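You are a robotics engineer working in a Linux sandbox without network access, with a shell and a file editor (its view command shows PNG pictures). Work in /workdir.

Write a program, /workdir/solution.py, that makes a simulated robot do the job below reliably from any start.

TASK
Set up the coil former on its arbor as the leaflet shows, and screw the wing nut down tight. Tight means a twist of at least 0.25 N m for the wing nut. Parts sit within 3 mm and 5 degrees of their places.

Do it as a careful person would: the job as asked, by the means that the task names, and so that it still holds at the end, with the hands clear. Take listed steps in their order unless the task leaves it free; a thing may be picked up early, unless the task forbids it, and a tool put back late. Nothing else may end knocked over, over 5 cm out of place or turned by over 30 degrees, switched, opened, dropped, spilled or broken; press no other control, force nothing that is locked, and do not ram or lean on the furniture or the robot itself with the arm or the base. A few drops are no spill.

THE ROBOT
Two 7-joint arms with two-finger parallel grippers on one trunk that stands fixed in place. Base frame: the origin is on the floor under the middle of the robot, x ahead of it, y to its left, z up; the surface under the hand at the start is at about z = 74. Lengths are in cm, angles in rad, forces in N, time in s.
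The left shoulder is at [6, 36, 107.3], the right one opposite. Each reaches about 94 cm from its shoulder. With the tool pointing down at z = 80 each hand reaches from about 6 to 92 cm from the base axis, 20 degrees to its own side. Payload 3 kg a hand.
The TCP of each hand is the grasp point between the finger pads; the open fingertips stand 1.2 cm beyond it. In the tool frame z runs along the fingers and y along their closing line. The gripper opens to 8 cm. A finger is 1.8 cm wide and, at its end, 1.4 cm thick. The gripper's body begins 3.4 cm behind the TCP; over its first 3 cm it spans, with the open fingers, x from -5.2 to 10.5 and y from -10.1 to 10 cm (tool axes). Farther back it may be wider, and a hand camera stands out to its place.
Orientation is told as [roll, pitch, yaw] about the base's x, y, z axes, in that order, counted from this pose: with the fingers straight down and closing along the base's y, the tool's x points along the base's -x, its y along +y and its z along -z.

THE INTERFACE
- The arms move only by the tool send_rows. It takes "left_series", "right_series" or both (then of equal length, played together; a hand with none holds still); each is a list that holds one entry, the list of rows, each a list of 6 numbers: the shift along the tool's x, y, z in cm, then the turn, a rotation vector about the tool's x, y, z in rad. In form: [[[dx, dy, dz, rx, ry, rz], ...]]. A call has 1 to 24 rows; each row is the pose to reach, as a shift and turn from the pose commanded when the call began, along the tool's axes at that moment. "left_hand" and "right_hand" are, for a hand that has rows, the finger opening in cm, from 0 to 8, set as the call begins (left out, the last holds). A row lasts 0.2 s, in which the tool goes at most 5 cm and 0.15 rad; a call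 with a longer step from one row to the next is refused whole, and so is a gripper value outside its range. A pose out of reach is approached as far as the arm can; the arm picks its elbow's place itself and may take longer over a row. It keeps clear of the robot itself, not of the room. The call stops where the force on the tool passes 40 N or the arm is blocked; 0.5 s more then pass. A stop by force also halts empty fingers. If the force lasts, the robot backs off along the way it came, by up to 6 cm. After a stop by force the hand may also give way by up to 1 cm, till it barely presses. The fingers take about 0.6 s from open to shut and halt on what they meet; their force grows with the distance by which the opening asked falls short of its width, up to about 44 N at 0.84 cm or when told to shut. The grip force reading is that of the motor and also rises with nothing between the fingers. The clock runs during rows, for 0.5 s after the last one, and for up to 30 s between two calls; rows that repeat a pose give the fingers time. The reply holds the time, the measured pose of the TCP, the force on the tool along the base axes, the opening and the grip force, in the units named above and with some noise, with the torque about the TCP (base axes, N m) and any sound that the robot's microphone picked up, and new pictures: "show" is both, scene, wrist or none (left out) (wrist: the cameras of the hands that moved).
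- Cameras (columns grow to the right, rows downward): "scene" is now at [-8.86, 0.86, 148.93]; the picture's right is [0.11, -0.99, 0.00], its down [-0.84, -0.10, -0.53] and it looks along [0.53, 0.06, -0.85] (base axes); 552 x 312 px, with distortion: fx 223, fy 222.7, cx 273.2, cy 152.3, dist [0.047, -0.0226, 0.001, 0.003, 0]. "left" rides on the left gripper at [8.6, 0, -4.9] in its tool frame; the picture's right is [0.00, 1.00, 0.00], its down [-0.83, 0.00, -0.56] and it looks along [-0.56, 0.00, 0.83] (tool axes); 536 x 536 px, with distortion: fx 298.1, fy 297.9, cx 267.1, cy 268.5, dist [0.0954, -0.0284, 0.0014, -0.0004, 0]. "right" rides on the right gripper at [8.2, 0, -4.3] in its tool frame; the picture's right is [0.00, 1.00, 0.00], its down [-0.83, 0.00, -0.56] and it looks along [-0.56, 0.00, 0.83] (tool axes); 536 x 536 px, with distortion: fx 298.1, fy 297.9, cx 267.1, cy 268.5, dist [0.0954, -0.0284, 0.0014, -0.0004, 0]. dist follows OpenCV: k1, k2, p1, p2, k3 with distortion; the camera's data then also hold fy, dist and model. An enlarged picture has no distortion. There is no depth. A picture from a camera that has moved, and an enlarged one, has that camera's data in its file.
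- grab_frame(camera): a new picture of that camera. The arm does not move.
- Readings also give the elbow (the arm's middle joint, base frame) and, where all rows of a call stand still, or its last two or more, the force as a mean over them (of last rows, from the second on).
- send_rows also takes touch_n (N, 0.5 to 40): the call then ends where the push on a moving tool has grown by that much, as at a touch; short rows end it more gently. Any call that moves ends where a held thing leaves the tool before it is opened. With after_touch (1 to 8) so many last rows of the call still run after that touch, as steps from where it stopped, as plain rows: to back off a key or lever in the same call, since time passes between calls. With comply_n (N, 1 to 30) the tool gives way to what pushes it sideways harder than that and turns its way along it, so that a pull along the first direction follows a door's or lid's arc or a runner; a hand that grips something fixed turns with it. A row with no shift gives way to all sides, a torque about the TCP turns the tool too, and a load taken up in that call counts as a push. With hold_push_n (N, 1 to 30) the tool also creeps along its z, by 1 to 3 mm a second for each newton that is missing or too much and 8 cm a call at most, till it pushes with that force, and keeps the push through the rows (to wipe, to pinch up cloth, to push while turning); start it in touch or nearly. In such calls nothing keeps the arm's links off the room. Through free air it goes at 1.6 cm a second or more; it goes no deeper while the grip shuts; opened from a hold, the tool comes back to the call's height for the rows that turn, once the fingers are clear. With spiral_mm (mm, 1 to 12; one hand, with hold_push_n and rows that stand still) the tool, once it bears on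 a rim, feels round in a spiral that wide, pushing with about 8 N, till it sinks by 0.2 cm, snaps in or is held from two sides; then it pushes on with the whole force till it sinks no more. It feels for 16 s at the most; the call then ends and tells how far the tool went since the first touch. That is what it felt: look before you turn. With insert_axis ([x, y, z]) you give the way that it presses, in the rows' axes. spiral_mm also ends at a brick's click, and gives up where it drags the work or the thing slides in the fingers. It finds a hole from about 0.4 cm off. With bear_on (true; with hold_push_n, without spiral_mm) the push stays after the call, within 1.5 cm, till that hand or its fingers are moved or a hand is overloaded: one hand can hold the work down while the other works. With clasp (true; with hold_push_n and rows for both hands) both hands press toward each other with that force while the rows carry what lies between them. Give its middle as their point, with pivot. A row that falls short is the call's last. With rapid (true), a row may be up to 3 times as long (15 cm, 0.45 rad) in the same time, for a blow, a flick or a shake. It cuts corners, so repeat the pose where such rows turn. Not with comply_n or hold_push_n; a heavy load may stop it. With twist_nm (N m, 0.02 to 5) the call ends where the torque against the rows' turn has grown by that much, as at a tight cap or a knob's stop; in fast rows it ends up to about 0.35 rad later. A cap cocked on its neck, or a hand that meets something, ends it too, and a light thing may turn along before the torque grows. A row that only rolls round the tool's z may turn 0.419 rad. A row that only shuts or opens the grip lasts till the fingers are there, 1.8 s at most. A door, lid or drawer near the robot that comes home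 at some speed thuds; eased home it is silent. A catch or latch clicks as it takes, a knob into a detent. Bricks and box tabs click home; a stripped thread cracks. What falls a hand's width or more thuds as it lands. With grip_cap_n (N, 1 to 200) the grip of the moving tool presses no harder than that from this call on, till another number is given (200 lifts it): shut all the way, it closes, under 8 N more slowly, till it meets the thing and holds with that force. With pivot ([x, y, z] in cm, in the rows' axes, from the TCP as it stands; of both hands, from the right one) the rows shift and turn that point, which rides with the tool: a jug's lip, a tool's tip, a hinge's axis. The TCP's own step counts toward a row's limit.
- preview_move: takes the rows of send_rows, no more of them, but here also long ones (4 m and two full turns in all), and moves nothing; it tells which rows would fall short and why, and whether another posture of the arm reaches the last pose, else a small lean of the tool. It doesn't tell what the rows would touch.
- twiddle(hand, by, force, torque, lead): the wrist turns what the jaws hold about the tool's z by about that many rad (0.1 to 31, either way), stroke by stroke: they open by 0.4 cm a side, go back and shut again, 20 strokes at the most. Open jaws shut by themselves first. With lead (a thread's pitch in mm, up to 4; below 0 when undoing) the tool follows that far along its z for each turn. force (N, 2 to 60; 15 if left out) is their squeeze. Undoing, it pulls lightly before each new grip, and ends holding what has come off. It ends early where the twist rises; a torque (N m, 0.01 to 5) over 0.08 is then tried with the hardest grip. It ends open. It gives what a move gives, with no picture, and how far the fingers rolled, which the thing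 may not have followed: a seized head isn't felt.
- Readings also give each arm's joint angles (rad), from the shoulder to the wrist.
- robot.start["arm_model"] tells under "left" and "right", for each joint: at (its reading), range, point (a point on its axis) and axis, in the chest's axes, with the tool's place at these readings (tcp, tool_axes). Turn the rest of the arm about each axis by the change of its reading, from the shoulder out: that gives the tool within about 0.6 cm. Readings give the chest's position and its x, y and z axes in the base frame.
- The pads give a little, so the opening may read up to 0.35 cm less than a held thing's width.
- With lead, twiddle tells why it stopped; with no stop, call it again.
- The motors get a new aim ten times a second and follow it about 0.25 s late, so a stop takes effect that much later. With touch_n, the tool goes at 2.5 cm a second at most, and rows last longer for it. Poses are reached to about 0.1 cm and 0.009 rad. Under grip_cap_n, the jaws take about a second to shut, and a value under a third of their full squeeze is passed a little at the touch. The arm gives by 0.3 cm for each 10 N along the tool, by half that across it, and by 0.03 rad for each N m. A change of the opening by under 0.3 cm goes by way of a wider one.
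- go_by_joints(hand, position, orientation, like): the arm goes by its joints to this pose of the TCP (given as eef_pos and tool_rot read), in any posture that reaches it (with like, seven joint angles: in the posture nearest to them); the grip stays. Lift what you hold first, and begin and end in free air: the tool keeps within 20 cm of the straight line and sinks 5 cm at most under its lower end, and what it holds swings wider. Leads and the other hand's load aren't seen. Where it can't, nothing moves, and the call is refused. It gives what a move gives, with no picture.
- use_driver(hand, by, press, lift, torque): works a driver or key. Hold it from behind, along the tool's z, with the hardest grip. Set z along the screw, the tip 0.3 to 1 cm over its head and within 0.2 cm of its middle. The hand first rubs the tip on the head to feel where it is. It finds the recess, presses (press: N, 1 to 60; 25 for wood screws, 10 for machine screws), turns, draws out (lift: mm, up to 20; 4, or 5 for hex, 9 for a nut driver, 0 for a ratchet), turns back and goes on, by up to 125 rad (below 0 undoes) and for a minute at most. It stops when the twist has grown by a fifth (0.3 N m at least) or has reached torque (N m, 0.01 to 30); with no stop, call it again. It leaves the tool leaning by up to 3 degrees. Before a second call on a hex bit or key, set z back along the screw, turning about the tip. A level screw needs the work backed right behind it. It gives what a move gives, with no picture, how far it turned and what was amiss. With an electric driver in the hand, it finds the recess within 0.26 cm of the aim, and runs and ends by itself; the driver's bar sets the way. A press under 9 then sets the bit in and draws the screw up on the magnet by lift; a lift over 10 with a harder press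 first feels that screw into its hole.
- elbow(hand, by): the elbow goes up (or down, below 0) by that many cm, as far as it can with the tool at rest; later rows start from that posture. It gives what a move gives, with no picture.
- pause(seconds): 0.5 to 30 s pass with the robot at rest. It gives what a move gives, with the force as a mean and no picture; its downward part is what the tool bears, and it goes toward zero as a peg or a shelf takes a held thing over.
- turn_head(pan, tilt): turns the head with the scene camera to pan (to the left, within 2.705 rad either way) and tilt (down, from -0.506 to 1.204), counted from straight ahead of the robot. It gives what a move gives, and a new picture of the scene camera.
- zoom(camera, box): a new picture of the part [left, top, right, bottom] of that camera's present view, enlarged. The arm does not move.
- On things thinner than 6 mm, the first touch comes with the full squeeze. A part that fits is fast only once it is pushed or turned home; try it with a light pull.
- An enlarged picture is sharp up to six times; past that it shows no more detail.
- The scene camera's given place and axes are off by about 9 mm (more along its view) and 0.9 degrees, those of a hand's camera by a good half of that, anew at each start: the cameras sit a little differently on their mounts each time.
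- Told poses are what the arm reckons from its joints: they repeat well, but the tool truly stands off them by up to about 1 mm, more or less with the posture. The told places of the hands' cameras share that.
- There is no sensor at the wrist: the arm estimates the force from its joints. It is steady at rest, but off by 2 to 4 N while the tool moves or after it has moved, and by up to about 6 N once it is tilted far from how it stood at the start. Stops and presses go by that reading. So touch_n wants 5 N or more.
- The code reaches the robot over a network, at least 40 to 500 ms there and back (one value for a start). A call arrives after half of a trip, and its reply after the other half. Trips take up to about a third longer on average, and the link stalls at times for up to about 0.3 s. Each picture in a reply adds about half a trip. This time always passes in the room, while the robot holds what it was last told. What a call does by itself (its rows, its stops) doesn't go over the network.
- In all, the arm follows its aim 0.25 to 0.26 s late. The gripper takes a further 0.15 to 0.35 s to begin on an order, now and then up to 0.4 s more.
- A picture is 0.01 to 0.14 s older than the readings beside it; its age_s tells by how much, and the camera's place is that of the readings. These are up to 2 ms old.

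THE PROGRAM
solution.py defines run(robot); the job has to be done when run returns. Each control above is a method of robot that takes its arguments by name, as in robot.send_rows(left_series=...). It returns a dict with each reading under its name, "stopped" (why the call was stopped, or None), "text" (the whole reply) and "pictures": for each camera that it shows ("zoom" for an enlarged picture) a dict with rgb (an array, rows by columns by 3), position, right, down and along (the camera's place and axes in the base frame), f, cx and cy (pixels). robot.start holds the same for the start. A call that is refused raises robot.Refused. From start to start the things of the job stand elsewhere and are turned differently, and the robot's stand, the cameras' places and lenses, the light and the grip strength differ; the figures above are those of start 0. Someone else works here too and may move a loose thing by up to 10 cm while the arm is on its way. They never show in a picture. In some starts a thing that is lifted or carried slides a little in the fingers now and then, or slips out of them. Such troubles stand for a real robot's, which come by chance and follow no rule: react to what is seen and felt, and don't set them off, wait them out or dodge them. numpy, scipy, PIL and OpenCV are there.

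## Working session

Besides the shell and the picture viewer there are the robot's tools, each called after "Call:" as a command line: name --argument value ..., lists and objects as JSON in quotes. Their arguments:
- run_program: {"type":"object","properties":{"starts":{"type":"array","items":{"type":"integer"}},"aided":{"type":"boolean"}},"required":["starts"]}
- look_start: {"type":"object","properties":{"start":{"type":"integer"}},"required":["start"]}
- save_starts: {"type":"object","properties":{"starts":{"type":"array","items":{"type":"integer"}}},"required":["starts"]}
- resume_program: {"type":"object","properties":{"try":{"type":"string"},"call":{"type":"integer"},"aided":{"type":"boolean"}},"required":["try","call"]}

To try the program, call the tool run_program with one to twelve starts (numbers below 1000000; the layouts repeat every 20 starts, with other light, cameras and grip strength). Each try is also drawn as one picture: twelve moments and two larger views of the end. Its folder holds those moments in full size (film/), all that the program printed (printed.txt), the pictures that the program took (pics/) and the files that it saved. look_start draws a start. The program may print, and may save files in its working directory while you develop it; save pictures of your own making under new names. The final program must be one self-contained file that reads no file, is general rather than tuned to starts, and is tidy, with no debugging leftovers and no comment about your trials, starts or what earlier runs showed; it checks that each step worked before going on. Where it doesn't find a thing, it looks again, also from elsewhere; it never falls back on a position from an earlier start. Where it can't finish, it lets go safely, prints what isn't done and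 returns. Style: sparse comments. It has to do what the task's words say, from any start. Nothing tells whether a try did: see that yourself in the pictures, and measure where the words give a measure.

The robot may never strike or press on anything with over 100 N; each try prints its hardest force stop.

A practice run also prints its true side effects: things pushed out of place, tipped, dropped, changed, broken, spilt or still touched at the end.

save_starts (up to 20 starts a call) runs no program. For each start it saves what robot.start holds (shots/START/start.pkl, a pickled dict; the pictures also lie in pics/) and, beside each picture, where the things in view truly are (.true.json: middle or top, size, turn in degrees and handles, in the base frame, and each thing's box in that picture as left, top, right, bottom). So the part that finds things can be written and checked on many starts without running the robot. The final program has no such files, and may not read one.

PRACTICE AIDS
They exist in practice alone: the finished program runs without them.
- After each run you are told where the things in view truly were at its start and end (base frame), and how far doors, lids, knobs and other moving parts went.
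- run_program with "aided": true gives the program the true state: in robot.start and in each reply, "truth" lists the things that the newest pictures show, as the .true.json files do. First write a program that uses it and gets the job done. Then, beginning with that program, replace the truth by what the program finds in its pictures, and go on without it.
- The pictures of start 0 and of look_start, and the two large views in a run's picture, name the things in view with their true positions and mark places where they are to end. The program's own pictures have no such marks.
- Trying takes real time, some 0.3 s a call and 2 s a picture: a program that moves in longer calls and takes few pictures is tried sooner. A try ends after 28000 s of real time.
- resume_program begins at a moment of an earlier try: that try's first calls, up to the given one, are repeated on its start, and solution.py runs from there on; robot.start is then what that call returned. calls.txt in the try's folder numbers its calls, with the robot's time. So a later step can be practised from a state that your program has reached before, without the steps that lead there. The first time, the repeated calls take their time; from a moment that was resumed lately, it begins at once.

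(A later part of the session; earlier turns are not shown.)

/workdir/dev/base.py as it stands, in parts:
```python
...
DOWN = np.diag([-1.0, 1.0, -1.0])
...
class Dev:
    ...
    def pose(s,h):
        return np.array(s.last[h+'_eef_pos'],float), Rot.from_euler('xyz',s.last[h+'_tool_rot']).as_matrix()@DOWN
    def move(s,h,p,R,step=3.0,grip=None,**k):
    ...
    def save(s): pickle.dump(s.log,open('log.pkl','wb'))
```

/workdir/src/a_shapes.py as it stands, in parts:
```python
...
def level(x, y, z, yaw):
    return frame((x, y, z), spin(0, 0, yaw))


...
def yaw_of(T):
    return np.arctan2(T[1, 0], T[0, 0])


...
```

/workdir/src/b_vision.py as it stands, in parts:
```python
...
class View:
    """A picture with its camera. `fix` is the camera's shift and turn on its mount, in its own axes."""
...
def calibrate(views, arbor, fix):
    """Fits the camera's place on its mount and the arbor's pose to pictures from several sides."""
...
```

```bash
cd /workdir; ls; ls src dev runs; cat src/a_shapes.py
```

```text
dev
pics
runs
shots
solution.py
src
start0
dev:
base.py
fix006.npy
lib.py
meas.py
meas2.py
meas3.py
meas4.py
mont.py
poses006.pkl
t_det.py
tri.py
v0.py

runs:
002_start1
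003_start2
004_start2
005_start2
006_start2
007_start0
007_start1
007_start2
007_start3
007_start4
007_start5
007_start6
007_start7
007_start8
007_start9
008_start10
008_start11
008_start12
008_start13
008_start14
008_start15
008_start16
008_start17
008_start18
008_start19

src:
a_shapes.py
b_vision.py
"""Builds the coil former on its arbor and screws the wing nut down. Lengths in cm, angles in rad."""
import itertools

import cv2
import numpy as np

BENCH = 74.0
UP = np.array([0.0, 0.0, 1.0])
DOWN = np.diag([-1.0, 1.0, -1.0])


# ---------------------------------------------------------------- geometry

def spin(*vector):
    return cv2.Rodrigues(np.array(vector, float))[0]


def spin_of(R):
    return cv2.Rodrigues(np.ascontiguousarray(R))[0].ravel()


def frame(place=(0, 0, 0), R=np.eye(3)):
    T = np.eye(4)
    T[:3, :3], T[:3, 3] = R, place
    return T


def level(x, y, z, yaw):
    return frame((x, y, z), spin(0, 0, yaw))


def shifted(T, *by):
    return frame(T[:3, 3] + by, T[:3, :3])


def inv(T):
    return frame(-T[:3, :3].T @ T[:3, 3], T[:3, :3].T)


def put(T, points):
    return points @ T[:3, :3].T + T[:3, 3]


def unit(v):
    return v / np.maximum(np.linalg.norm(v, axis=-1, keepdims=True), 1e-9)


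def yaw_of(T):
    return np.arctan2(T[1, 0], T[0, 0])


def tilt_of(T):
    return np.arccos(np.clip(T[2, 2], -1, 1))


def apart(A, B):
    return np.linalg.norm(A[:2, 3] - B[:2, 3])


def wrap(angle, period=2 * np.pi):
    return (angle + period / 2) % period - period / 2


def along(corners, step):
    """Points and tangents along a closed polygon."""
    ends = np.roll(corners, -1, axis=0)
    points, tangents = [], []
    for a, b in zip(corners, ends):
        length = np.linalg.norm(b - a)
        if length > 1e-3:
            n = max(1, round(length / step))
            points.append(a + np.outer((np.arange(n) + 0.5) / n, b - a))
            tangents.append(np.tile((b - a) / length, (n, 1)))
    return np.vstack(points), np.vstack(tangents)


class Prism:
    """An upright prism over a rounded rectangle, with chamfered ends."""

    def __init__(self, length, width, radius, bottom, top, chamfer=0.0, x=0.0, y=0.0, facets=8):
        self.middle = np.array([x, y])
        self.core = np.array([length, width]) / 2 - radius
        self.radius, self.bottom, self.top = radius, bottom, top
        self.chamfer, self.facets = chamfer, facets

    def aside(self, P):
        x = np.abs(P[..., 0] - self.middle[0]) - self.core[0]
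        y = np.abs(P[..., 1] - self.middle[1]) - self.core[1]
        return np.hypot(np.maximum(x, 0), np.maximum(y, 0)) + np.minimum(np.maximum(x, y), 0) - self.radius

    def distance(self, P):
        side = self.aside(P)
        end = np.maximum(self.bottom - P[..., 2], P[..., 2] - self.top)
        plain = np.hypot(np.maximum(side, 0), np.maximum(end, 0)) + np.minimum(np.maximum(side, end), 0)
        return np.maximum(plain, (side + end + self.chamfer) * 0.707)

    def ring(self, z, grown=0.0, step=0.22):
        corners = []
        for k, signs in enumerate([(1, 1), (-1, 1), (-1, -1), (1, -1)]):
            a = (k + np.linspace(0, 1, self.facets + 1)) * np.pi / 2
            corners.append(self.middle + self.core * signs + (self.radius + grown) * np.c_[np.cos(a), np.sin(a)])
        corners = np.vstack(corners)
        return along(np.c_[corners, np.full(len(corners), z)], step)

    def rims(self, sign):
        c = self.chamfer
        return [self.ring(self.top, -sign * c), self.ring(self.top - c),
                self.ring(self.bottom + c), self.ring(self.bottom, -sign * c)]

    def flanks(self, eye):
        """The two upright lines along which the eye grazes the side."""
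        heights = np.arange(self.bottom + 0.2, self.top - 0.15, 0.2)
        P = self.ring(0)[0][:, :2]
        ahead, rays = unit(self.middle - eye[:2]), unit(P - eye[:2])
        off = ahead[0] * rays[:, 1] - ahead[1] * rays[:, 0]
        return [(np.c_[np.tile(P[k], (len(heights), 1)), heights], np.tile(UP, (len(heights), 1)))
                for k in (off.argmin(), off.argmax())]

    def cloud(self, step):
        heights = np.linspace(self.bottom, self.top, 2 + int((self.top - self.bottom) / step))
        rim = self.ring(0, step=step)[0]
        rim = rim[::max(1, int(len(rim) * step / (8 * self.core.sum() + 13 * self.radius) * 2))]
        lid = np.array([[x, y, self.top] for x in np.arange(-self.core[0], self.core[0] + 0.01, 2 * step)
                        for y in np.arange(-self.core[1], self.core[1] + 0.01, 2 * step)])
        return np.vstack([rim + z * UP for z in heights] + [lid + np.r_[self.middle, 0]])


def disc(diameter, bottom, top, chamfer=0.0, x=0.0, y=0.0):
    return Prism(diameter, diameter, diameter / 2, bottom, top, chamfer, x, y, 8 if diameter > 1.5 else 5)


def box(x0, x1, y0, y1, z0, z1, radius=0.0):
    return Prism(x1 - x0, y1 - y0, radius, z0, z1, 0.0, (x0 + x1) / 2, (y0 + y1) / 2, 2)


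class Wing:
    """One flat wing of the nut."""
    HALF = 0.18

    def __init__(self, sign):
        self.sign = sign
        self.corners = np.array([[0.9, 0.17], [2.0, 0.75], [2.5, 1.7], [2.4, 2.4], [1.85, 2.4], [0.9, 1.25]])

    def distance(self, P):
        sides = unit(np.roll(self.corners, -1, axis=0) - self.corners)
        gaps = [(self.sign * P[..., 0] - x) * dz - (P[..., 2] - z) * dx
                for (x, z), (dx, dz) in zip(self.corners, sides)]
        return np.maximum(np.max(gaps, axis=0), np.abs(P[..., 1]) - self.HALF)

    def rims(self, sign=1, step=0.12):
        x, z = self.corners.T
        return [along(np.c_[self.sign * x, np.full(6, y), z], step) for y in (-self.HALF, self.HALF)]

    def flanks(self, eye):
        return []

    def cloud(self, step):
        return np.vstack([points for points, _ in self.rims(step=step)])


class Shape:
    """Solids less holes. The origin is in the middle of the underside, x along the length."""

    def __init__(self, name, solids, holes=(), tint=None):
        self.name, self.solids, self.holes, self.tint = name, solids, holes, tint
        self.body = solids[0]
        self.length, self.width = 2 * (self.body.core + self.body.radius)
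        self.height = self.body.top
        if tint is not None:
            self.rims = [r for s in solids for r in s.rims(1)] + [r for h in holes for r in h.rims(-1)]
            self.cloud = np.vstack([s.cloud(0.6) for s in solids])

    def distance(self, P):
        return np.min([s.distance(P) for s in self.solids], axis=0)

    def hides(self, P, eye):
        steps = np.r_[0.06, 0.12, np.arange(0.25, 12, 0.3)]
        rays = P[:, None] + unit(eye - P)[:, None] * steps[:, None]
        depth = self.distance(rays)
        for hole in self.holes:
            side = hole.aside(rays)
            end = np.minimum(hole.top - rays[..., 2], rays[..., 2] - hole.bottom)
            depth = np.maximum(depth, np.maximum(-side, (hole.chamfer - side - end) * 0.707))
        return (depth < -0.015).any(axis=1)

    def edges(self, eye):
        """Points and tangents of the edges that an eye (in this shape's frame) sees."""
        lines = self.rims + [line for s in self.solids for line in s.flanks(eye)]
        P, T = (np.vstack(part) for part in zip(*lines))
        seen = ~self.hides(P, eye)
        return P[seen], T[seen]


def bores(height):
    return [disc(1.02, 0, height, 0.12), disc(0.64, 0, height, 0.12, 2.1), disc(0.64, 0, height, 0.12, -2.1)]


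# A tint is log(green / red), log(green / blue) less the bench's, and how far each strays.
GREY, WOOD = (-0.15, -0.12, 0.07, 0.08), (-0.32, 0.22, 0.13, 0.14)
BROWN, BRASS = (-0.62, 0.15, 0.19, 0.25), (-0.28, 0.65, 0.2, 0.4)

FLANGE, PIN_TOP, THREAD_TOP, STUD_TOP = 4.2, 8.9, 10.8, 11.08
THREAD_PITCH = 0.15
REST_TOP = 1.7
LEAFLET_LEAN, LEAFLET_TOP = 0.52, 26.5

ARBOR = Shape("arbor", [
    Prism(13, 7, 0.85, 0, 1.07, 0.14, facets=4), disc(3, 1.07, 3.5),
    Prism(6.4, 3, 1.35, 3.5, FLANGE, 0.04, facets=4),
    disc(0.98, FLANGE, THREAD_TOP), disc(0.79, THREAD_TOP, STUD_TOP),
    *[disc(0.6, FLANGE - 0.2, PIN_TOP, 0.12, x) for x in (-2.1, 2.1)],
    *[disc(1.0, 0.95, 1.47, 0.08, x, y) for x in (-5.2, 5.2) for y in (-2.2, 2.2)]], tint=GREY)
CHEEK = Shape("cheek", [Prism(11, 5.4, 2.2, 0, 0.5, 0.05, facets=4)],
              bores(0.5) + [Prism(0.9, 0.38, 0.0, 0, 0.5, 0.1, x, facets=1) for x in (-4.65, 4.65)], BROWN)
LARGE = Shape("large block", [Prism(8.8, 3.8, 1.9, 0, 1.6, 0.07)], bores(1.6), WOOD)
SMALL = Shape("small block", [Prism(6.6, 2.8, 1.4, 0, 1.6, 0.07)], bores(1.6), WOOD)
COLLAR = Shape("collar", [disc(3.8, 0, 1.0, 0.08)], [disc(1.02, 0, 1.0, 0.11)], GREY)
NUT = Shape("wing nut", [disc(2.0, 0, 1.2, 0.05), Wing(1), Wing(-1)], [disc(1.04, 0, 1.2, 0.07)], BRASS)
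REST = Shape("cheek rest", [box(-4.8, 4.8, -12.2, 12.2, 0, 0.7), box(-3.35, -2.35, -12.5, 12.5, 0.7, REST_TOP),
                            box(2.35, 3.35, -12.5, 12.5, 0.7, REST_TOP)], tint=WOOD)

LEAFLET_ORDER = [CHEEK, LARGE, CHEEK, SMALL, CHEEK, COLLAR, NUT]
SEATS = FLANGE + np.cumsum([0] + [part.height for part in LEAFLET_ORDER[:-1]])
```

```bash
cd /workdir; cat src/b_vision.py; cat dev/base.py; cat dev/t_det.py; cat dev/mont.py
```

```text
# ---------------------------------------------------------------- vision

class View:
    """A picture with its camera. `fix` is the camera's shift and turn on its mount, in its own axes."""

    def __init__(self, picture, fix=np.zeros(6), blinds=()):
        self.picture, self.blinds = picture, list(blinds)
        self.image = cv2.GaussianBlur(picture["rgb"].astype(np.float32), (0, 0), 0.7)
        self.size = np.array(self.image.shape[1::-1])
        steps = np.linalg.norm(self.image[::3, 1:] - self.image[::3, :-1], axis=2)
        self.faint = max(4.0, 3.0 * np.percentile(steps, 40))
        axes = np.array([picture["right"], picture["down"], picture["along"]]).T
        u, _, v = np.linalg.svd(axes)
        self.told = frame(picture["position"], u @ v)
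        self.mount(fix)

    def mount(self, fix):
        self.pose = self.told @ frame(fix[:3], spin(*fix[3:]))
        self.eye = self.pose[:3, 3]

    def project(self, P):
        p = self.picture
        q = (P - self.eye) @ self.pose[:3, :3]
        depth = np.maximum(q[..., 2], 0.5)
        x, y = q[..., 0] / depth, q[..., 1] / depth
        if p.get("dist") is not None:
            k1, k2, p1, p2, k3 = p["dist"]
            r = np.minimum(x * x + y * y, 2.2)
            gain = 1 + r * (k1 + r * (k2 + r * k3))
            x, y = x * gain + 2 * p1 * x * y + p2 * (r + 2 * x * x), y * gain + p1 * (r + 2 * y * y) + 2 * p2 * x * y
        return np.stack([p["f"] * x + p["cx"], p.get("fy", p["f"]) * y + p["cy"]], axis=-1)

    def holds(self, pixels, margin=3):
        return ((pixels > margin) & (pixels < self.size - 1 - margin)).all(axis=-1)

    def colours(self, pixels):
        pixels = np.clip(pixels, -9, 9999).astype(np.float32)
        return cv2.remap(self.image, pixels[..., 0], pixels[..., 1], cv2.INTER_LINEAR, borderMode=cv2.BORDER_REPLICATE)

    def scale(self, point):
        return self.picture["f"] / max(1.0, (point - self.eye) @ self.pose[:3, 2])

    def edges(self, shape, T):
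        """The shape's edges that show in this picture, and their share of all that face the camera."""
        P, tangents = shape.edges(put(inv(T), self.eye))
        world = put(T, P)
        seen = self.holds(self.project(world))
        for other, S in self.blinds:
            seen &= ~other.hides(put(inv(S), world), put(inv(S), self.eye))
        return P[seen], tangents[seen], seen.mean() if len(seen) else 0.0

    def across(self, P, tangents):
        pixels = self.project(P)
        ways = unit(self.project(P + 0.01 * tangents) - pixels)
        return pixels, ways, ways[:, ::-1] * (-1, 1)

    def match(self, P, tangents, reach):
        """For each point the nearest edge across its line: pixel, normal, strength."""
        pixels, ways, normals = self.across(P, tangents)
        span = np.ceil(2.2 * reach + 2)
        offsets = np.arange(-span, span + 0.1, 0.5)
        lines = pixels[:, None] + offsets[:, None] * normals[:, None]
        profile = sum(self.colours(lines + k * ways[:, None]) for k in (-1.5, 0, 1.5)) / 3
        slope = np.linalg.norm(profile[:, 2:] - profile[:, :-2], axis=2)
        offsets = offsets[1:-1]
        strength = slope ** 2 / (slope ** 2 + self.faint ** 2)
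        strength[:, 1:-1] *= (slope[:, 1:-1] >= slope[:, 2:]) & (slope[:, 1:-1] > slope[:, :-2])
        strength[:, [0, -1]] = 0
        rows = np.arange(len(P))
        best = np.clip((strength * np.exp(-0.5 * (offsets / reach) ** 2)).argmax(axis=1), 1, len(offsets) - 2)
        a, b, c = (slope[rows, best + k] for k in (-1, 0, 1))
        offset = offsets[best] + np.clip(0.25 * (a - c) / np.minimum(a - 2 * b + c, -1e-6), -0.5, 0.5)
        return pixels + offset[:, None] * normals, normals, strength[rows, best]

    def support(self, P, tangents):
        """How well the picture bears these edges out, from 0 to 1."""
        if len(P) < 12:
            return 0.0
        slack = max(0.8, 0.03 * self.scale(P.mean(axis=0)))
        targets, _, strength = self.match(P, tangents, slack)
        miss = np.linalg.norm(targets - self.project(P), axis=1)
        return float(np.mean(strength * np.exp(-0.5 * (miss / slack) ** 2)))

    def field(self, blur):
        return edge_field(self.image, self.faint, blur)


def edge_field(image, faint, blur):
    """Edge directions with the angle doubled, so that clutter cancels out."""
    gx, gy = (cv2.Sobel(image, cv2.CV_32F, dx, 1 - dx, scale=0.125) for dx in (1, 0))
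    xx, yy, xy = (gx * gx).sum(axis=2), (gy * gy).sum(axis=2), (gx * gy).sum(axis=2)
    field = np.dstack([xx - yy, 2 * xy]) / (xx + yy + np.float32(faint) ** 2)[..., None]
    return cv2.GaussianBlur(field, (0, 0), blur)


def doubled(normals):
    return np.c_[normals[:, 0] ** 2 - normals[:, 1] ** 2, 2 * normals[:, 0] * normals[:, 1]]


def tints(colours):
    logs = np.log(colours + 4)
    return logs[..., 1:2] - logs[..., ::2]


def likeness(tint, kind):
    return np.exp(-0.5 * (((tint - kind[:2]) / kind[2:]) ** 2).sum(axis=-1))


def bench_tint(view):
    tint = tints(view.image[::4, ::4]).reshape(-1, 2)
    green = (tint.sum(axis=1) > 0.17) & (tint.min(axis=1) > -0.03) & (view.image[::4, ::4, 1].ravel() > 45)
    return np.median(tint[green], axis=0) if green.sum() > 200 else np.array([0.12, 0.16])


def bench_likeness(tint):
    return np.clip((tint[..., 0] + 0.13) / 0.07, 0, 1) * np.clip((tint[..., 1] + 0.2) / 0.08, 0, 1)


def slide(view, shape, T, reach):
    """Shifts a pose across the line of sight to where its edges fit the picture best."""
    P, tangents, _ = view.edges(shape, T)
    if len(P) < 12:
        return T
    pixels, _, normals = view.across(put(T, P[::2]), tangents[::2] @ T[:3, :3].T)
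    scale = view.scale(T[:3, 3])
    step = max(1.0, reach * scale / 22)
    shifts = np.stack(np.meshgrid(*[np.arange(-reach * scale, reach * scale + 0.1, step)] * 2), -1).reshape(-1, 2)
    spots = (pixels[None] + shifts[:, None]).astype(np.float32)
    found = cv2.remap(view.field(max(1.0, step)), spots[..., 0], spots[..., 1], cv2.INTER_LINEAR)
    best = shifts[(found * doubled(normals)).sum(axis=(1, 2)).argmax()]
    return shifted(T, *(view.pose[:3, :2] @ best / scale))


def settle(residuals, x, leeway, reach):
    """Robust Gauss-Newton steps. `residuals(x)` gives pixels and weights; x is held near 0 by `leeway`."""
    for _ in range(2):
        r, weights = residuals(x)
        J = np.array([(residuals(x + 1e-4 * e)[0] - r) / 1e-4 for e in np.eye(len(x))]).T
        w = 0.1 * weights / (1 + (r / (0.7 * reach)) ** 2) ** 2
        x = x - np.linalg.solve(J.T @ (J * w[:, None]) + np.diag(leeway ** -2.0), J.T @ (w * r) + x / leeway ** 2)
    return x


def moved(T, x):
    return frame(T[:3, 3] + T[:3, :3] @ x[:3], T[:3, :3] @ spin(*x[3:6]))


def fit(views, shape, T, leeway, start=None, reach=0.25):
    """Fits a pose near T (`leeway` along and about its own axes) to the edges; gives it and its support."""
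    leeway = np.maximum(leeway, 1e-4)
    offset = np.eye(4) if start is None else inv(T) @ start
    x = np.r_[offset[:3, 3], spin_of(offset[:3, :3])]
    for k, share in enumerate((1, 0.7, 0.45, 0.3, 0.2, 0.14, 0.1)):
        now = moved(T, x)
        if k in (0, 3):
            seen = [(view, *view.edges(shape, now)[:2]) for view in views]
            seen = [entry for entry in seen if len(entry[1]) >= 12]
        if not seen:
            return T, 0.0
        pixels = max(0.9, max(0.03, reach * share) * views[0].scale(now[:3, 3]))
        matches = [view.match(put(now, P), tangents @ now[:3, :3].T, pixels) for view, P, tangents in seen]

        def residuals(x):
            S = moved(T, x)
            return (np.concatenate([((view.project(put(S, P)) - m[0]) * m[1]).sum(axis=1)
                                    for (view, P, _), m in zip(seen, matches)]),
                    np.concatenate([m[2] for m in matches]))

        x = settle(residuals, x, leeway, pixels)
    now = moved(T, x)
    return now, float(np.mean([view.support(put(now, P), t @ now[:3, :3].T) for view, P, t in seen]))


def calibrate(views, arbor, fix):
    """Fits the camera's place on its mount and the arbor's pose to pictures from several sides."""
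    def unpack(x):
        for view in views:
            view.mount(x[:6])
        return frame(arbor[:3, 3] + x[6:9], spin(0, 0, x[9]) @ arbor[:3, :3])

    x = np.r_[fix, np.zeros(4)]
    leeway = np.array([0.7, 0.7, 0.9, 0.012, 0.012, 0.012, 3, 3, 0.3, 0.3])
    unpack(x)
    free = np.array([2, 2, 2, 0.03, 0.03, 0.3])
    poses = [fit([view], ARBOR, arbor, free, slide(view, ARBOR, arbor, 2.2)) for view in views]
    least = 0.7 * np.median([support for _, support in poses])
    poses = [(view, T) for view, (T, support) in zip(views, poses) if support > least]
    if len(poses) < 3:
        return arbor, fix, 0.0
    seen = [(view, *view.edges(ARBOR, T)[:2]) for view, T in poses]
    matches = [view.match(put(T, P), t @ T[:3, :3].T, 1.5) for (view, P, t), (_, T) in zip(seen, poses)]

    def residuals(x):
        S = unpack(x)
        return (np.concatenate([((view.project(put(S, P)) - m[0]) * m[1]).sum(axis=1)
                                for (view, P, _), m in zip(seen, matches)]), np.concatenate([m[2] for m in matches]))

    for reach in (200, 20, 6, 3, 2, 1.5):
        x = settle(residuals, x, leeway, reach)
    S = unpack(x)
    return S, x[:6], float(np.mean([view.support(put(S, P), t @ S[:3, :3].T) for view, P, t in seen]))


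def from_above(view, middle, span, height, cell):
    """The picture laid flat on a level plane: rows along y, columns along x."""
    steps = np.arange(-span, span + cell / 2, cell)
    X, Y = np.meshgrid(middle[0] + steps, middle[1] + steps)
    P = np.dstack([X, Y, np.full_like(X, height)])
    pixels = view.project(P)
    shown = view.holds(pixels) & ((P - view.eye) @ view.pose[:3, 2] > 1)
    return view.colours(pixels), shown, P


def proposals(view, shape, middle, span, height, bench, count, cell=0.16):
    """Level poses where the picture is most like the shape's top face at this height, by outline and tint."""
    image, shown, P = from_above(view, middle, span + 7, height + shape.height, cell)
    tint = tints(image) - bench
    layers = np.dstack([edge_field(image, 1.3 * view.faint, 1.0), likeness(tint, shape.tint), bench_likeness(tint)])
    layers = (layers * shown[..., None]).astype(np.float32)
    half = int((shape.length / 2 + 1.5) / cell)
    grid = np.dstack(np.meshgrid(*[np.arange(-half, half + 1) * cell] * 2) + (np.zeros((2 * half + 1,) * 2),))
    rims = [shape.body.ring(0, step=0.1)] + [hole.ring(0, 0.06, 0.1) for hole in shape.holes]
    rims += [s.ring(0) for s in shape.solids[-4:]] if shape is ARBOR else []
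    points, tangents = (np.vstack(part) for part in zip(*rims))
    yaws = np.arange(0, np.pi, np.pi / (1 if shape in (COLLAR, NUT) else 30))
    best = np.full(shown.shape, -1.0, np.float32)
    which = np.zeros(shown.shape)
    for yaw in yaws:
        R = spin(0, 0, yaw)
        template = np.zeros((*grid.shape[:2], 4), np.float32)
        columns, rows = (np.round(points @ R.T / cell).astype(int)[:, :2] + half).T
        np.add.at(template[..., :2], (rows, columns), -doubled(tangents @ R.T) / len(points))
        side = shape.body.aside(grid @ R)
        face = (side < -0.1) & np.all([hole.aside(grid @ R) > 0.1 for hole in shape.holes], axis=0)
        around = (side > 0.4) & (side < 1.2)
        template[..., 2] = 0.4 * face / face.sum() - 0.3 * around / around.sum()
        template[..., 3] = (0.0 if shape is CHEEK else 0.2) * around / around.sum() - 0.2 * face / face.sum()
        score = np.pad(cv2.matchTemplate(layers, template, cv2.TM_CCORR), half, constant_values=-1)
        which[score > best] = yaw
        best = np.maximum(best, score)
    best[~shown | (np.abs(P[..., :2] - middle[:2]).max(axis=2) > span)] = -1
    found = []
    while len(found) < count and best.max() > 0.3:
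        k = np.unravel_index(best.argmax(), best.shape)
        found.append((level(*P[k][:2], height, which[k]), float(best[k])))
        best[np.linalg.norm(P[..., :2] - P[k][:2], axis=2) < 0.7 * shape.width] = -1
    return found


import numpy as np, pickle, time, os
from scipy.spatial.transform import Rotation as Rot
from PIL import Image
DOWN = np.diag([-1.0, 1.0, -1.0])
def rz(a): return Rot.from_rotvec([0,0,a]).as_matrix()
def ry(a): return Rot.from_rotvec([0,a,0]).as_matrix()
def rx(a): return Rot.from_rotvec([a,0,0]).as_matrix()
class Dev:
    def __init__(s, robot):
        s.robot=robot; s.last=dict(robot.start); s.log=[]
    def call(s,name,**k):
        r=getattr(s.robot,name)(**k)
        if 'left_eef_pos' in r or 'right_eef_pos' in r: s.last.update(r)
        if r.get('stopped'): print('STOP',name,r['stopped'])
        return r
    def pose(s,h):
        return np.array(s.last[h+'_eef_pos'],float), Rot.from_euler('xyz',s.last[h+'_tool_rot']).as_matrix()@DOWN
    def move(s,h,p,R,step=3.0,grip=None,**k):
        while True:
            p0,R0=s.pose(h)
            d=R0.T@(np.array(p,float)-p0); w=Rot.from_matrix(R0.T@R).as_rotvec()
            n=int(max(1,np.ceil(np.linalg.norm(d)/step),np.ceil(np.linalg.norm(w)/0.14)))
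            rows=[list(np.r_[d,w]*min(1,i/n)) for i in range(1,min(n+1,24)+1)]
            if grip is not None: k[h+'_hand']=grip
            r=s.call('send_rows',**{h+'_series':[rows]},**k)
            if n<=24 or r['stopped']: return r
    def keep(s,r,name,h=None):
        for c,p in r['pictures'].items():
            e=dict(p); e['name']=name; e['cam']=c; e['hand']=h
            e['read']={k:v for k,v in s.last.items() if k not in('pictures','text','arm_model')}
            e['truth']=r.get('truth')
            s.log.append(e); Image.fromarray(p['rgb']).save(f'{name}.png')
        return p
    def frame(s,h,name): return s.keep(s.call('grab_frame',camera=h),name,h)
    def zoom_at(s,h,pt,mag,name):
        c=s.robot.start['pictures'][h]
        if h=='scene': pos=c['position']; A=np.array([c['right'],c['down'],c['along']])
        else:
            st=s.robot.start
            p0=np.array(st[h+'_eef_pos']); R0=Rot.from_euler('xyz',st[h+'_tool_rot']).as_matrix()@DOWN
            p,R=s.pose(h)
            pos=p+R@R0.T@(c['position']-p0); A=np.array([c['right'],c['down'],c['along']])@R0@R.T
        q=A@(np.array(pt)-pos); x=q[:2]/q[2]; r2=x@x; k=c['dist']
        x=x*(1+k[0]*r2+k[1]*r2*r2)
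        u=c['f']*x+[c['cx'],c['cy']]; H,W=c['rgb'].shape[:2]
        w,hh=W/mag/2,H/mag/2
        u=np.clip(u,[w,hh],[W-w,H-hh])
        return s.keep(s.call('zoom',camera=h,box=[float(u[0]-w),float(u[1]-hh),float(u[0]+w),float(u[1]+hh)]),name,h)
    def save(s): pickle.dump(s.log,open('log.pkl','wb'))
import sys,glob,pickle,time; sys.path.insert(0,'dev')
from lib import *
np.set_printoptions(precision=2,suppress=True,linewidth=200)
N={'former cheek':CHEEK,'large former block':LARGE,'small former block':SMALL,'clamp collar':COLLAR,'wing nut':NUT}
for s in range(20):
  for e in pickle.load(open(glob.glob(f'runs/00[78]_start{s}/log.pkl')[0],'rb'))[2+s%2:][:1]:
    v=View(e); b=bench_tint(v); t0=time.time(); line=f'{s} {v.faint:.1f}'
    for sh in [ARBOR,CHEEK,LARGE,SMALL,COLLAR,NUT]:
        tr=[t for t in e['truth'] if N.get(t['name']) is sh]
        pr=proposals(v,sh,v.eye+[3,0,0],36,BENCH+(1.7 if sh is CHEEK else 0),b,4 if sh is CHEEK else 2)
        line+=' | '+sh.name[:3]
        for T,sc in pr:
            ok=any(np.linalg.norm(T[:2,3]-t['centre'][:2])<2 for t in tr)
            line+=f' {"*" if ok else ""}{sc:.2f}'
    print(line,f'{time.time()-t0:.1f}s')
import sys,glob
from PIL import Image, ImageDraw
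cols=int(sys.argv[1]); fs=sys.argv[2:]
ims=[Image.open(f).convert('RGB') for f in fs]
w=max(i.width for i in ims); h=max(i.height for i in ims)
W=Image.new('RGB',(w*cols,h*((len(ims)+cols-1)//cols)))
for k,i in enumerate(ims):
    ImageDraw.Draw(i).text((3,3),'/'.join(fs[k].split('/')[-2:]),fill=(255,255,0))
    W.paste(i,(w*(k%cols),h*(k//cols)))
W.save('/workdir/pics/t.png')
```

```bash
cd /workdir; ls runs/006_start2 runs/007_start0; python3 dev/mont.py 3 runs/006_start2/arb0.png runs/006_start2/arb3.png runs/006_start2/nut0.png runs/006_start2/ch0.png runs/006_start2/col0.png runs/006_start2/sb0.png; cat solution.py | tail -40
```

```text
runs/006_start2:
arb0.png
arb1.png
arb2.png
arb3.png
arb4.png
arb5.png
arb6.png
arb7.png
arb8.png
calls.txt
ch0.png
ch1.png
ch2.png
col0.png
col1.png
col2.png
f0.png
f1.png
f2.png
f3.png
film
film.png
lb0.png
lb1.png
lb2.png
leafside.png
log.pkl
nut0.png
nut1.png
nut2.png
own0.png
own1.png
pics
printed.txt
sb0.png
sb1.png
sb2.png
solution.py

runs/007_start0:
calls.txt
film
film.png
log.pkl
overL.png
overR.png
pics
printed.txt
scene.png
scenez.png
solution.py
            s.log.append(e); Image.fromarray(p['rgb']).save(f'{name}.png')
        return p
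    def frame(s,h,name): return s.keep(s.call('grab_frame',camera=h),name,h)
    def zoom_at(s,h,pt,mag,name):
        c=s.robot.start['pictures'][h]
        if h=='scene': pos=c['position']; A=np.array([c['right'],c['down'],c['along']])
        else:
            st=s.robot.start
            p0=np.array(st[h+'_eef_pos']); R0=Rot.from_euler('xyz',st[h+'_tool_rot']).as_matrix()@DOWN
            p,R=s.pose(h)
            pos=p+R@R0.T@(c['position']-p0); A=np.array([c['right'],c['down'],c['along']])@R0@R.T
        q=A@(np.array(pt)-pos); x=q[:2]/q[2]; r2=x@x; k=c['dist']
        x=x*(1+k[0]*r2+k[1]*r2*r2)
        u=c['f']*x+[c['cx'],c['cy']]; H,W=c['rgb'].shape[:2]
        w,hh=W/mag/2,H/mag/2
        u=np.clip(u,[w,hh],[W-w,H-hh])
        return s.keep(s.call('zoom',camera=h,box=[float(u[0]-w),float(u[1]-hh),float(u[0]+w),float(u[1]+hh)]),name,h)
    def save(s): pickle.dump(s.log,open('log.pkl','wb'))
def run(robot):
    d=Dev(robot)
    s=robot.start['pictures']['scene']
    aim=s['position']+s['along']*(74-s['position'][2])/s['along'][2]
    for h in ('left','right'):
        p,R=d.pose(h); d.move(h,[p[0],p[1],max(p[2],111)],R)
    d.move('left',[35,50,112],DOWN)
    d.move('right',[35,-50,112],DOWN)
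    d.frame('scene','scene')
    d.zoom_at('scene',aim+[4,0,0],2.3,'scenez')
    T=[t for t in d.log[0]['truth'] if t['name']=='coil former leaflet']
    if T: d.zoom_at('scene',T[0]['centre'],3,'leaf')
    R=ry(0.45)@DOWN
    d.move('right',[min(aim[0]+4,62),aim[1]-5,108],R)
    d.frame('right','overR')
    if abs(aim[0]-38)<1:
        r=robot.preview_move(right_series=[[[0,0,5,0,0,0],[-70,0,5,0,0,0],[0,0,5,0,0,2.5]]]); print(r)
        r=robot.preview_move(right_series=[[[0,0,5,0,0,0],[0,0,5,0,0,-2.5]]]); print(r)
    d.move('right',[35,-50,112],DOWN)
    d.move('left',[min(aim[0]+4,62),aim[1]+5,108],R)
    d.frame('left','overL')
    d.save()
```

View /workdir/pics/t.png

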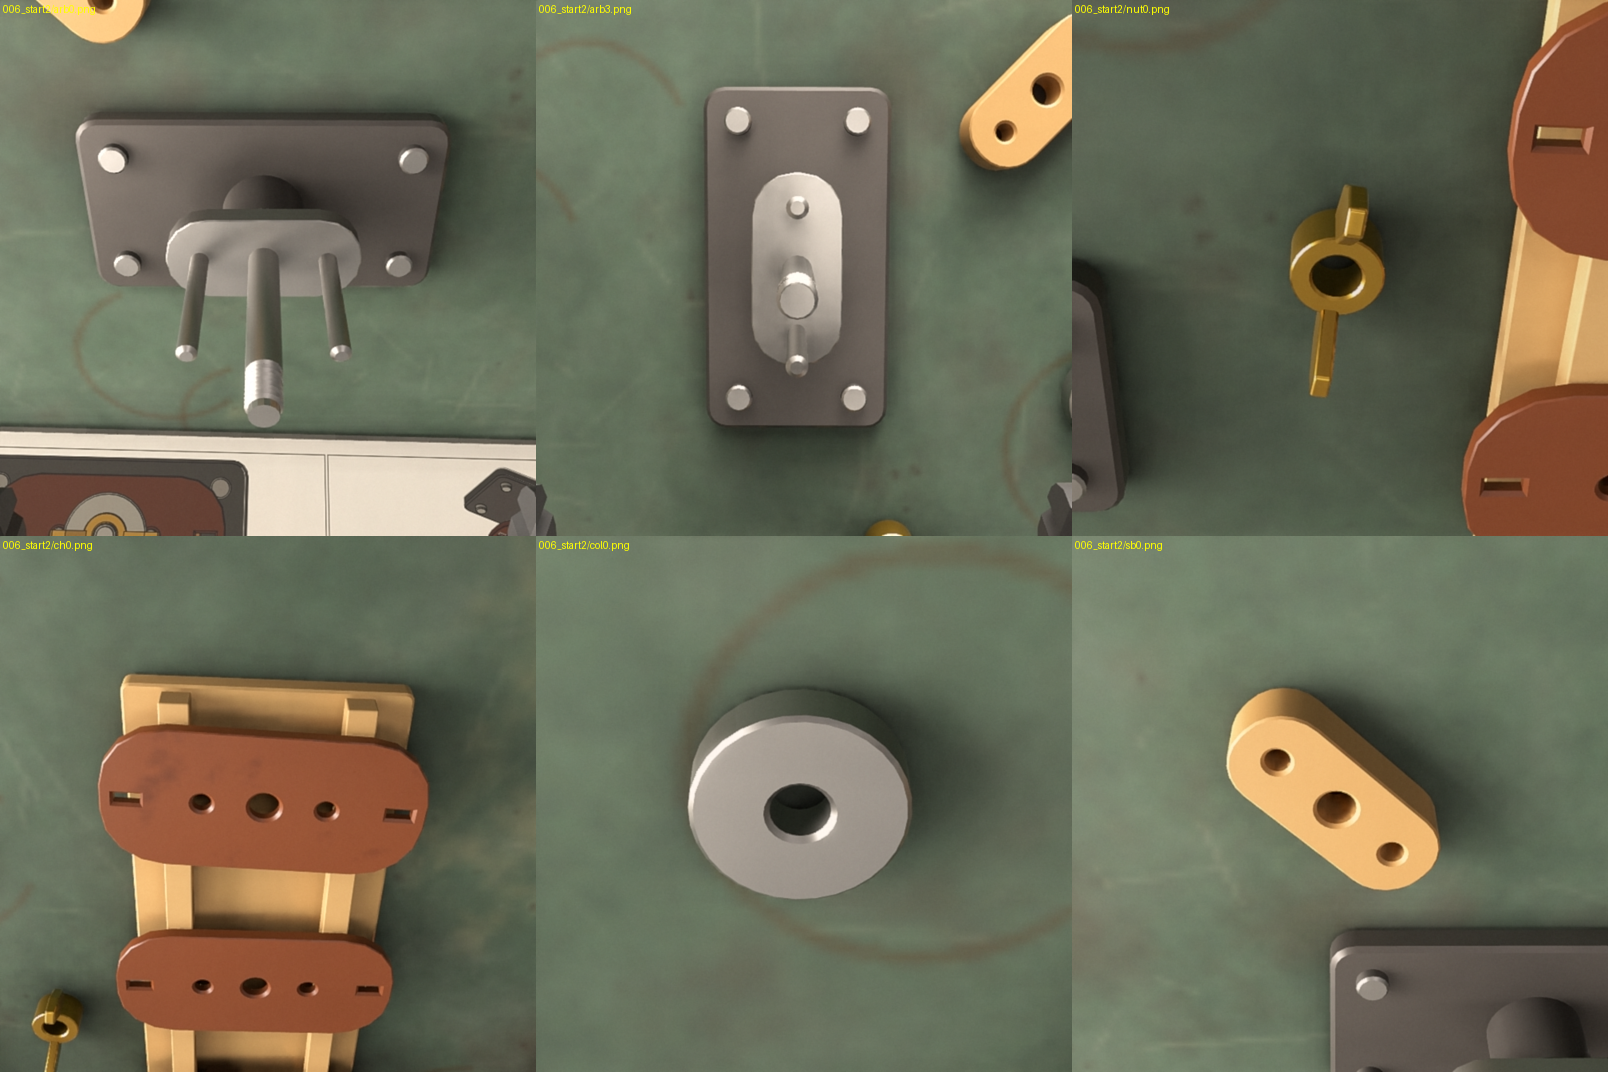

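```bash
cd /workdir; cat src/a_shapes.py src/b_vision.py > dev/lib.py; cat > dev/t_cal.py <<'EOF'
import sys,glob,pickle,time; sys.path.insert(0,'dev')
from lib import *
np.set_printoptions(precision=3,suppress=True,linewidth=200)
L={e['name']:e for e in pickle.load(open('runs/006_start2/log.pkl','rb'))}
print(list(L))
print([ (t['name'],t.get('centre'),t.get('turn'),t.get('size')) for t in L['f0']['truth']])
print(L['f0']['truth'][0])
for names in (range(9),[0,3,5,7],[0,1,2,3,4],[1,3,6,8]):
    views=[View(L[f'arb{k}']) for k in names]
    t0=time.time()
    A,fix,sup=calibrate(views,level(51.5,-10.5,74,1.6),np.zeros(6))
    print(A[:3,3],yaw_of(A),fix,sup,time.time()-t0)
print(np.load('dev/fix006.npy'))
for k in range(9):
    e=L[f'arb{k}']; print(k,e['read']['right_eef_pos'],e['read']['right_tool_rot'])
EOF
python3 dev/t_cal.py
```

```text
['f0', 'f1', 'own0', 'f2', 'f3', 'own1', 'leafside', 'arb0', 'arb1', 'arb2', 'arb3', 'arb4', 'arb5', 'arb6', 'arb7', 'arb8', 'sb0', 'sb1', 'sb2', 'col0', 'col1', 'col2', 'nut0', 'nut1', 'nut2', 'ch0', 'ch1', 'ch2', 'lb0', 'lb1', 'lb2']
[('former cheek', [34.8, 9.8, 75.9], None, [11.0, 5.4, 0.5]), ('large former block', [50.6, -36.2, 74.8], None, [8.8, 3.8, 1.6]), ('former cheek', [43.6, 9.4, 75.9], None, [11.0, 5.4, 0.5]), ('small former block', [42.0, -17.3, 74.8], None, [6.6, 2.8, 1.6]), ('former cheek', [52.4, 9.1, 75.9], None, [11.0, 5.4, 0.5]), ('clamp collar', [38.5, -5.6, 74.5], None, [3.8, 3.8, 1.0]), ('wing nut', [47.2, 0.6, 75.2], None, [5.0, 2.0, 2.4]), ('scrap tray', [53.5, 28.0, 75.2], None, [10.0, 8.5, 2.5]), ('cheek rest', [43.6, 9.4, 74.8], None, [9.6, 25.0, 1.7]), ('clutch spindle', [51.0, 42.3, 79.6], None, [2.7, 2.7, 5.9]), ('gear cover', [51.0, 44.0, 79.8], None, [9.6, 5.4, 0.8]), ('stripped gear', [51.0, 44.7,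 78.6], None, [3.6, 3.6, 4.8]), ('coil former leaflet', [73.5, -8.3, 87.3], None, [42.0, 19.3, 26.5]), ('gearbox leaflet', [73.4, 44.0, 87.3], None, [42.0, 19.3, 26.5])]
{'name': 'former cheek', 'centre': [34.8, 9.8, 75.9], 'size': [11.0, 5.4, 0.5], 'yaw': -94.0, 'tilt': 0, 'foot_top_z': [75.7, 76.2]}
[ 50.887 -11.063  74.01 ] 1.5686496711154216 [-0.044 -0.264 -0.836 -0.001  0.006 -0.   ] 0.6853482029128882 1.4426815509796143
[ 50.889 -11.078  73.984] 1.5722956492581304 [-0.092 -0.262 -0.82   0.     0.007 -0.004] 0.7016683440801358 0.6082282066345215
[ 50.885 -11.073  74.005] 1.5663706124321164 [-0.025 -0.26  -0.846 -0.     0.004  0.002] 0.6937631707762759 0.8284101486206055
[ 50.881 -11.075  73.98 ] 1.559525072673252 [ 0.003 -0.277 -0.794 -0.001  0.003  0.008] 0.6929078323958742 0.647996187210083
[ -0.038  -0.247  -0.887  -0.     -0.005   0.001   0.001  50.89  -11.06   74.62    1.569   5.206   2.204   0.42    0.85    1.7     1.45    3.68    2.102   0.179   8.315   0.393  10.462]
0 [48.14, -10.96, 90.94] [0.003, -0.004, 0.002]
1 [54.18, -10.97, 90.86] [-0.001, 0.499, 0.002]
2 [51.06, -13.87, 90.95] [0.002, 0.0, 1.566]
3 [51.06, -7.76, 90.85] [-0.005, 0.506, 1.569]
4 [50.99, -14.51, 92.37] [0.007, -0.305, 1.573]
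5 [43.76, -18.14, 92.52] [-0.005, 0.0, 0.78]
6 [48.8, -7.67, 92.58] [-0.002, 0.005, -0.996]
7 [54.23, -16.07, 93.58] [0.0, 0.4, -0.998]
8 [51.51, -12.64, 94.64] [-0.157, 0.169, -2.52]
```

```bash
cd /workdir; ls runs/008_start10; python3 - <<'EOF'
import pickle,glob
for s in range(20):
    L=pickle.load(open(glob.glob(f'runs/00[78]_start{s}/log.pkl')[0],'rb'))
    print(s,[e['name'] for e in L])
EOF
cat > solution.py <<'EOF'
EOF
cat dev/base.py > solution.py; cat >> solution.py <<'EOF'
def run(robot):
    d=Dev(robot)
    for h in ('left','right'):
        p,R=d.pose(h); d.move(h,[p[0],p[1],max(p[2],111)],R)
    d.move('left',[35,50,112],DOWN)
    d.move('right',[35,-50,112],DOWN)
    pan,tilt=robot.start['head pan, tilt']
    r=robot.turn_head(pan=pan,tilt=0.75)
    T=[t for t in r['truth'] if t['name']=='coil former leaflet']
    c=r['pictures']['scene']
    Image.fromarray(c['rgb']).save('scene.png')
    q=np.array([c['right'],c['down'],c['along']])@(np.array(T[0]['centre'])-c['position'])
    u=c['f']*q[:2]/q[2]+[c['cx'],c['cy']]
    z=robot.zoom(camera='scene',box=[u[0]-75,u[1]-42,u[0]+75,u[1]+42])
    Image.fromarray(z['pictures']['zoom']['rgb']).save('leaf.png')
EOF
```

```text
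calls.txt
film
film.png
log.pkl
overL.png
overR.png
pics
printed.txt
scene.png
scenez.png
solution.py
0 ['scene', 'scenez', 'overR', 'overL']
1 ['scene', 'scenez', 'overR', 'overL']
2 ['scene', 'scenez', 'overR', 'overL']
3 ['scene', 'scenez', 'overR', 'overL']
4 ['scene', 'scenez', 'overR', 'overL']
5 ['scene', 'scenez', 'overR', 'overL']
6 ['scene', 'scenez', 'overR', 'overL']
7 ['scene', 'scenez', 'overR', 'overL']
8 ['scene', 'scenez', 'overR', 'overL']
9 ['scene', 'scenez', 'overR', 'overL']
10 ['scene', 'scenez', 'overR', 'overL']
11 ['scene', 'scenez', 'overR', 'overL']
12 ['scene', 'scenez', 'overR', 'overL']
13 ['scene', 'scenez', 'overR', 'overL']
14 ['scene', 'scenez', 'overR', 'overL']
15 ['scene', 'scenez', 'overR', 'overL']
16 ['scene', 'scenez', 'overR', 'overL']
17 ['scene', 'scenez', 'overR', 'overL']
18 ['scene', 'scenez', 'overR', 'overL']
19 ['scene', 'scenez', 'overR', 'overL']
```

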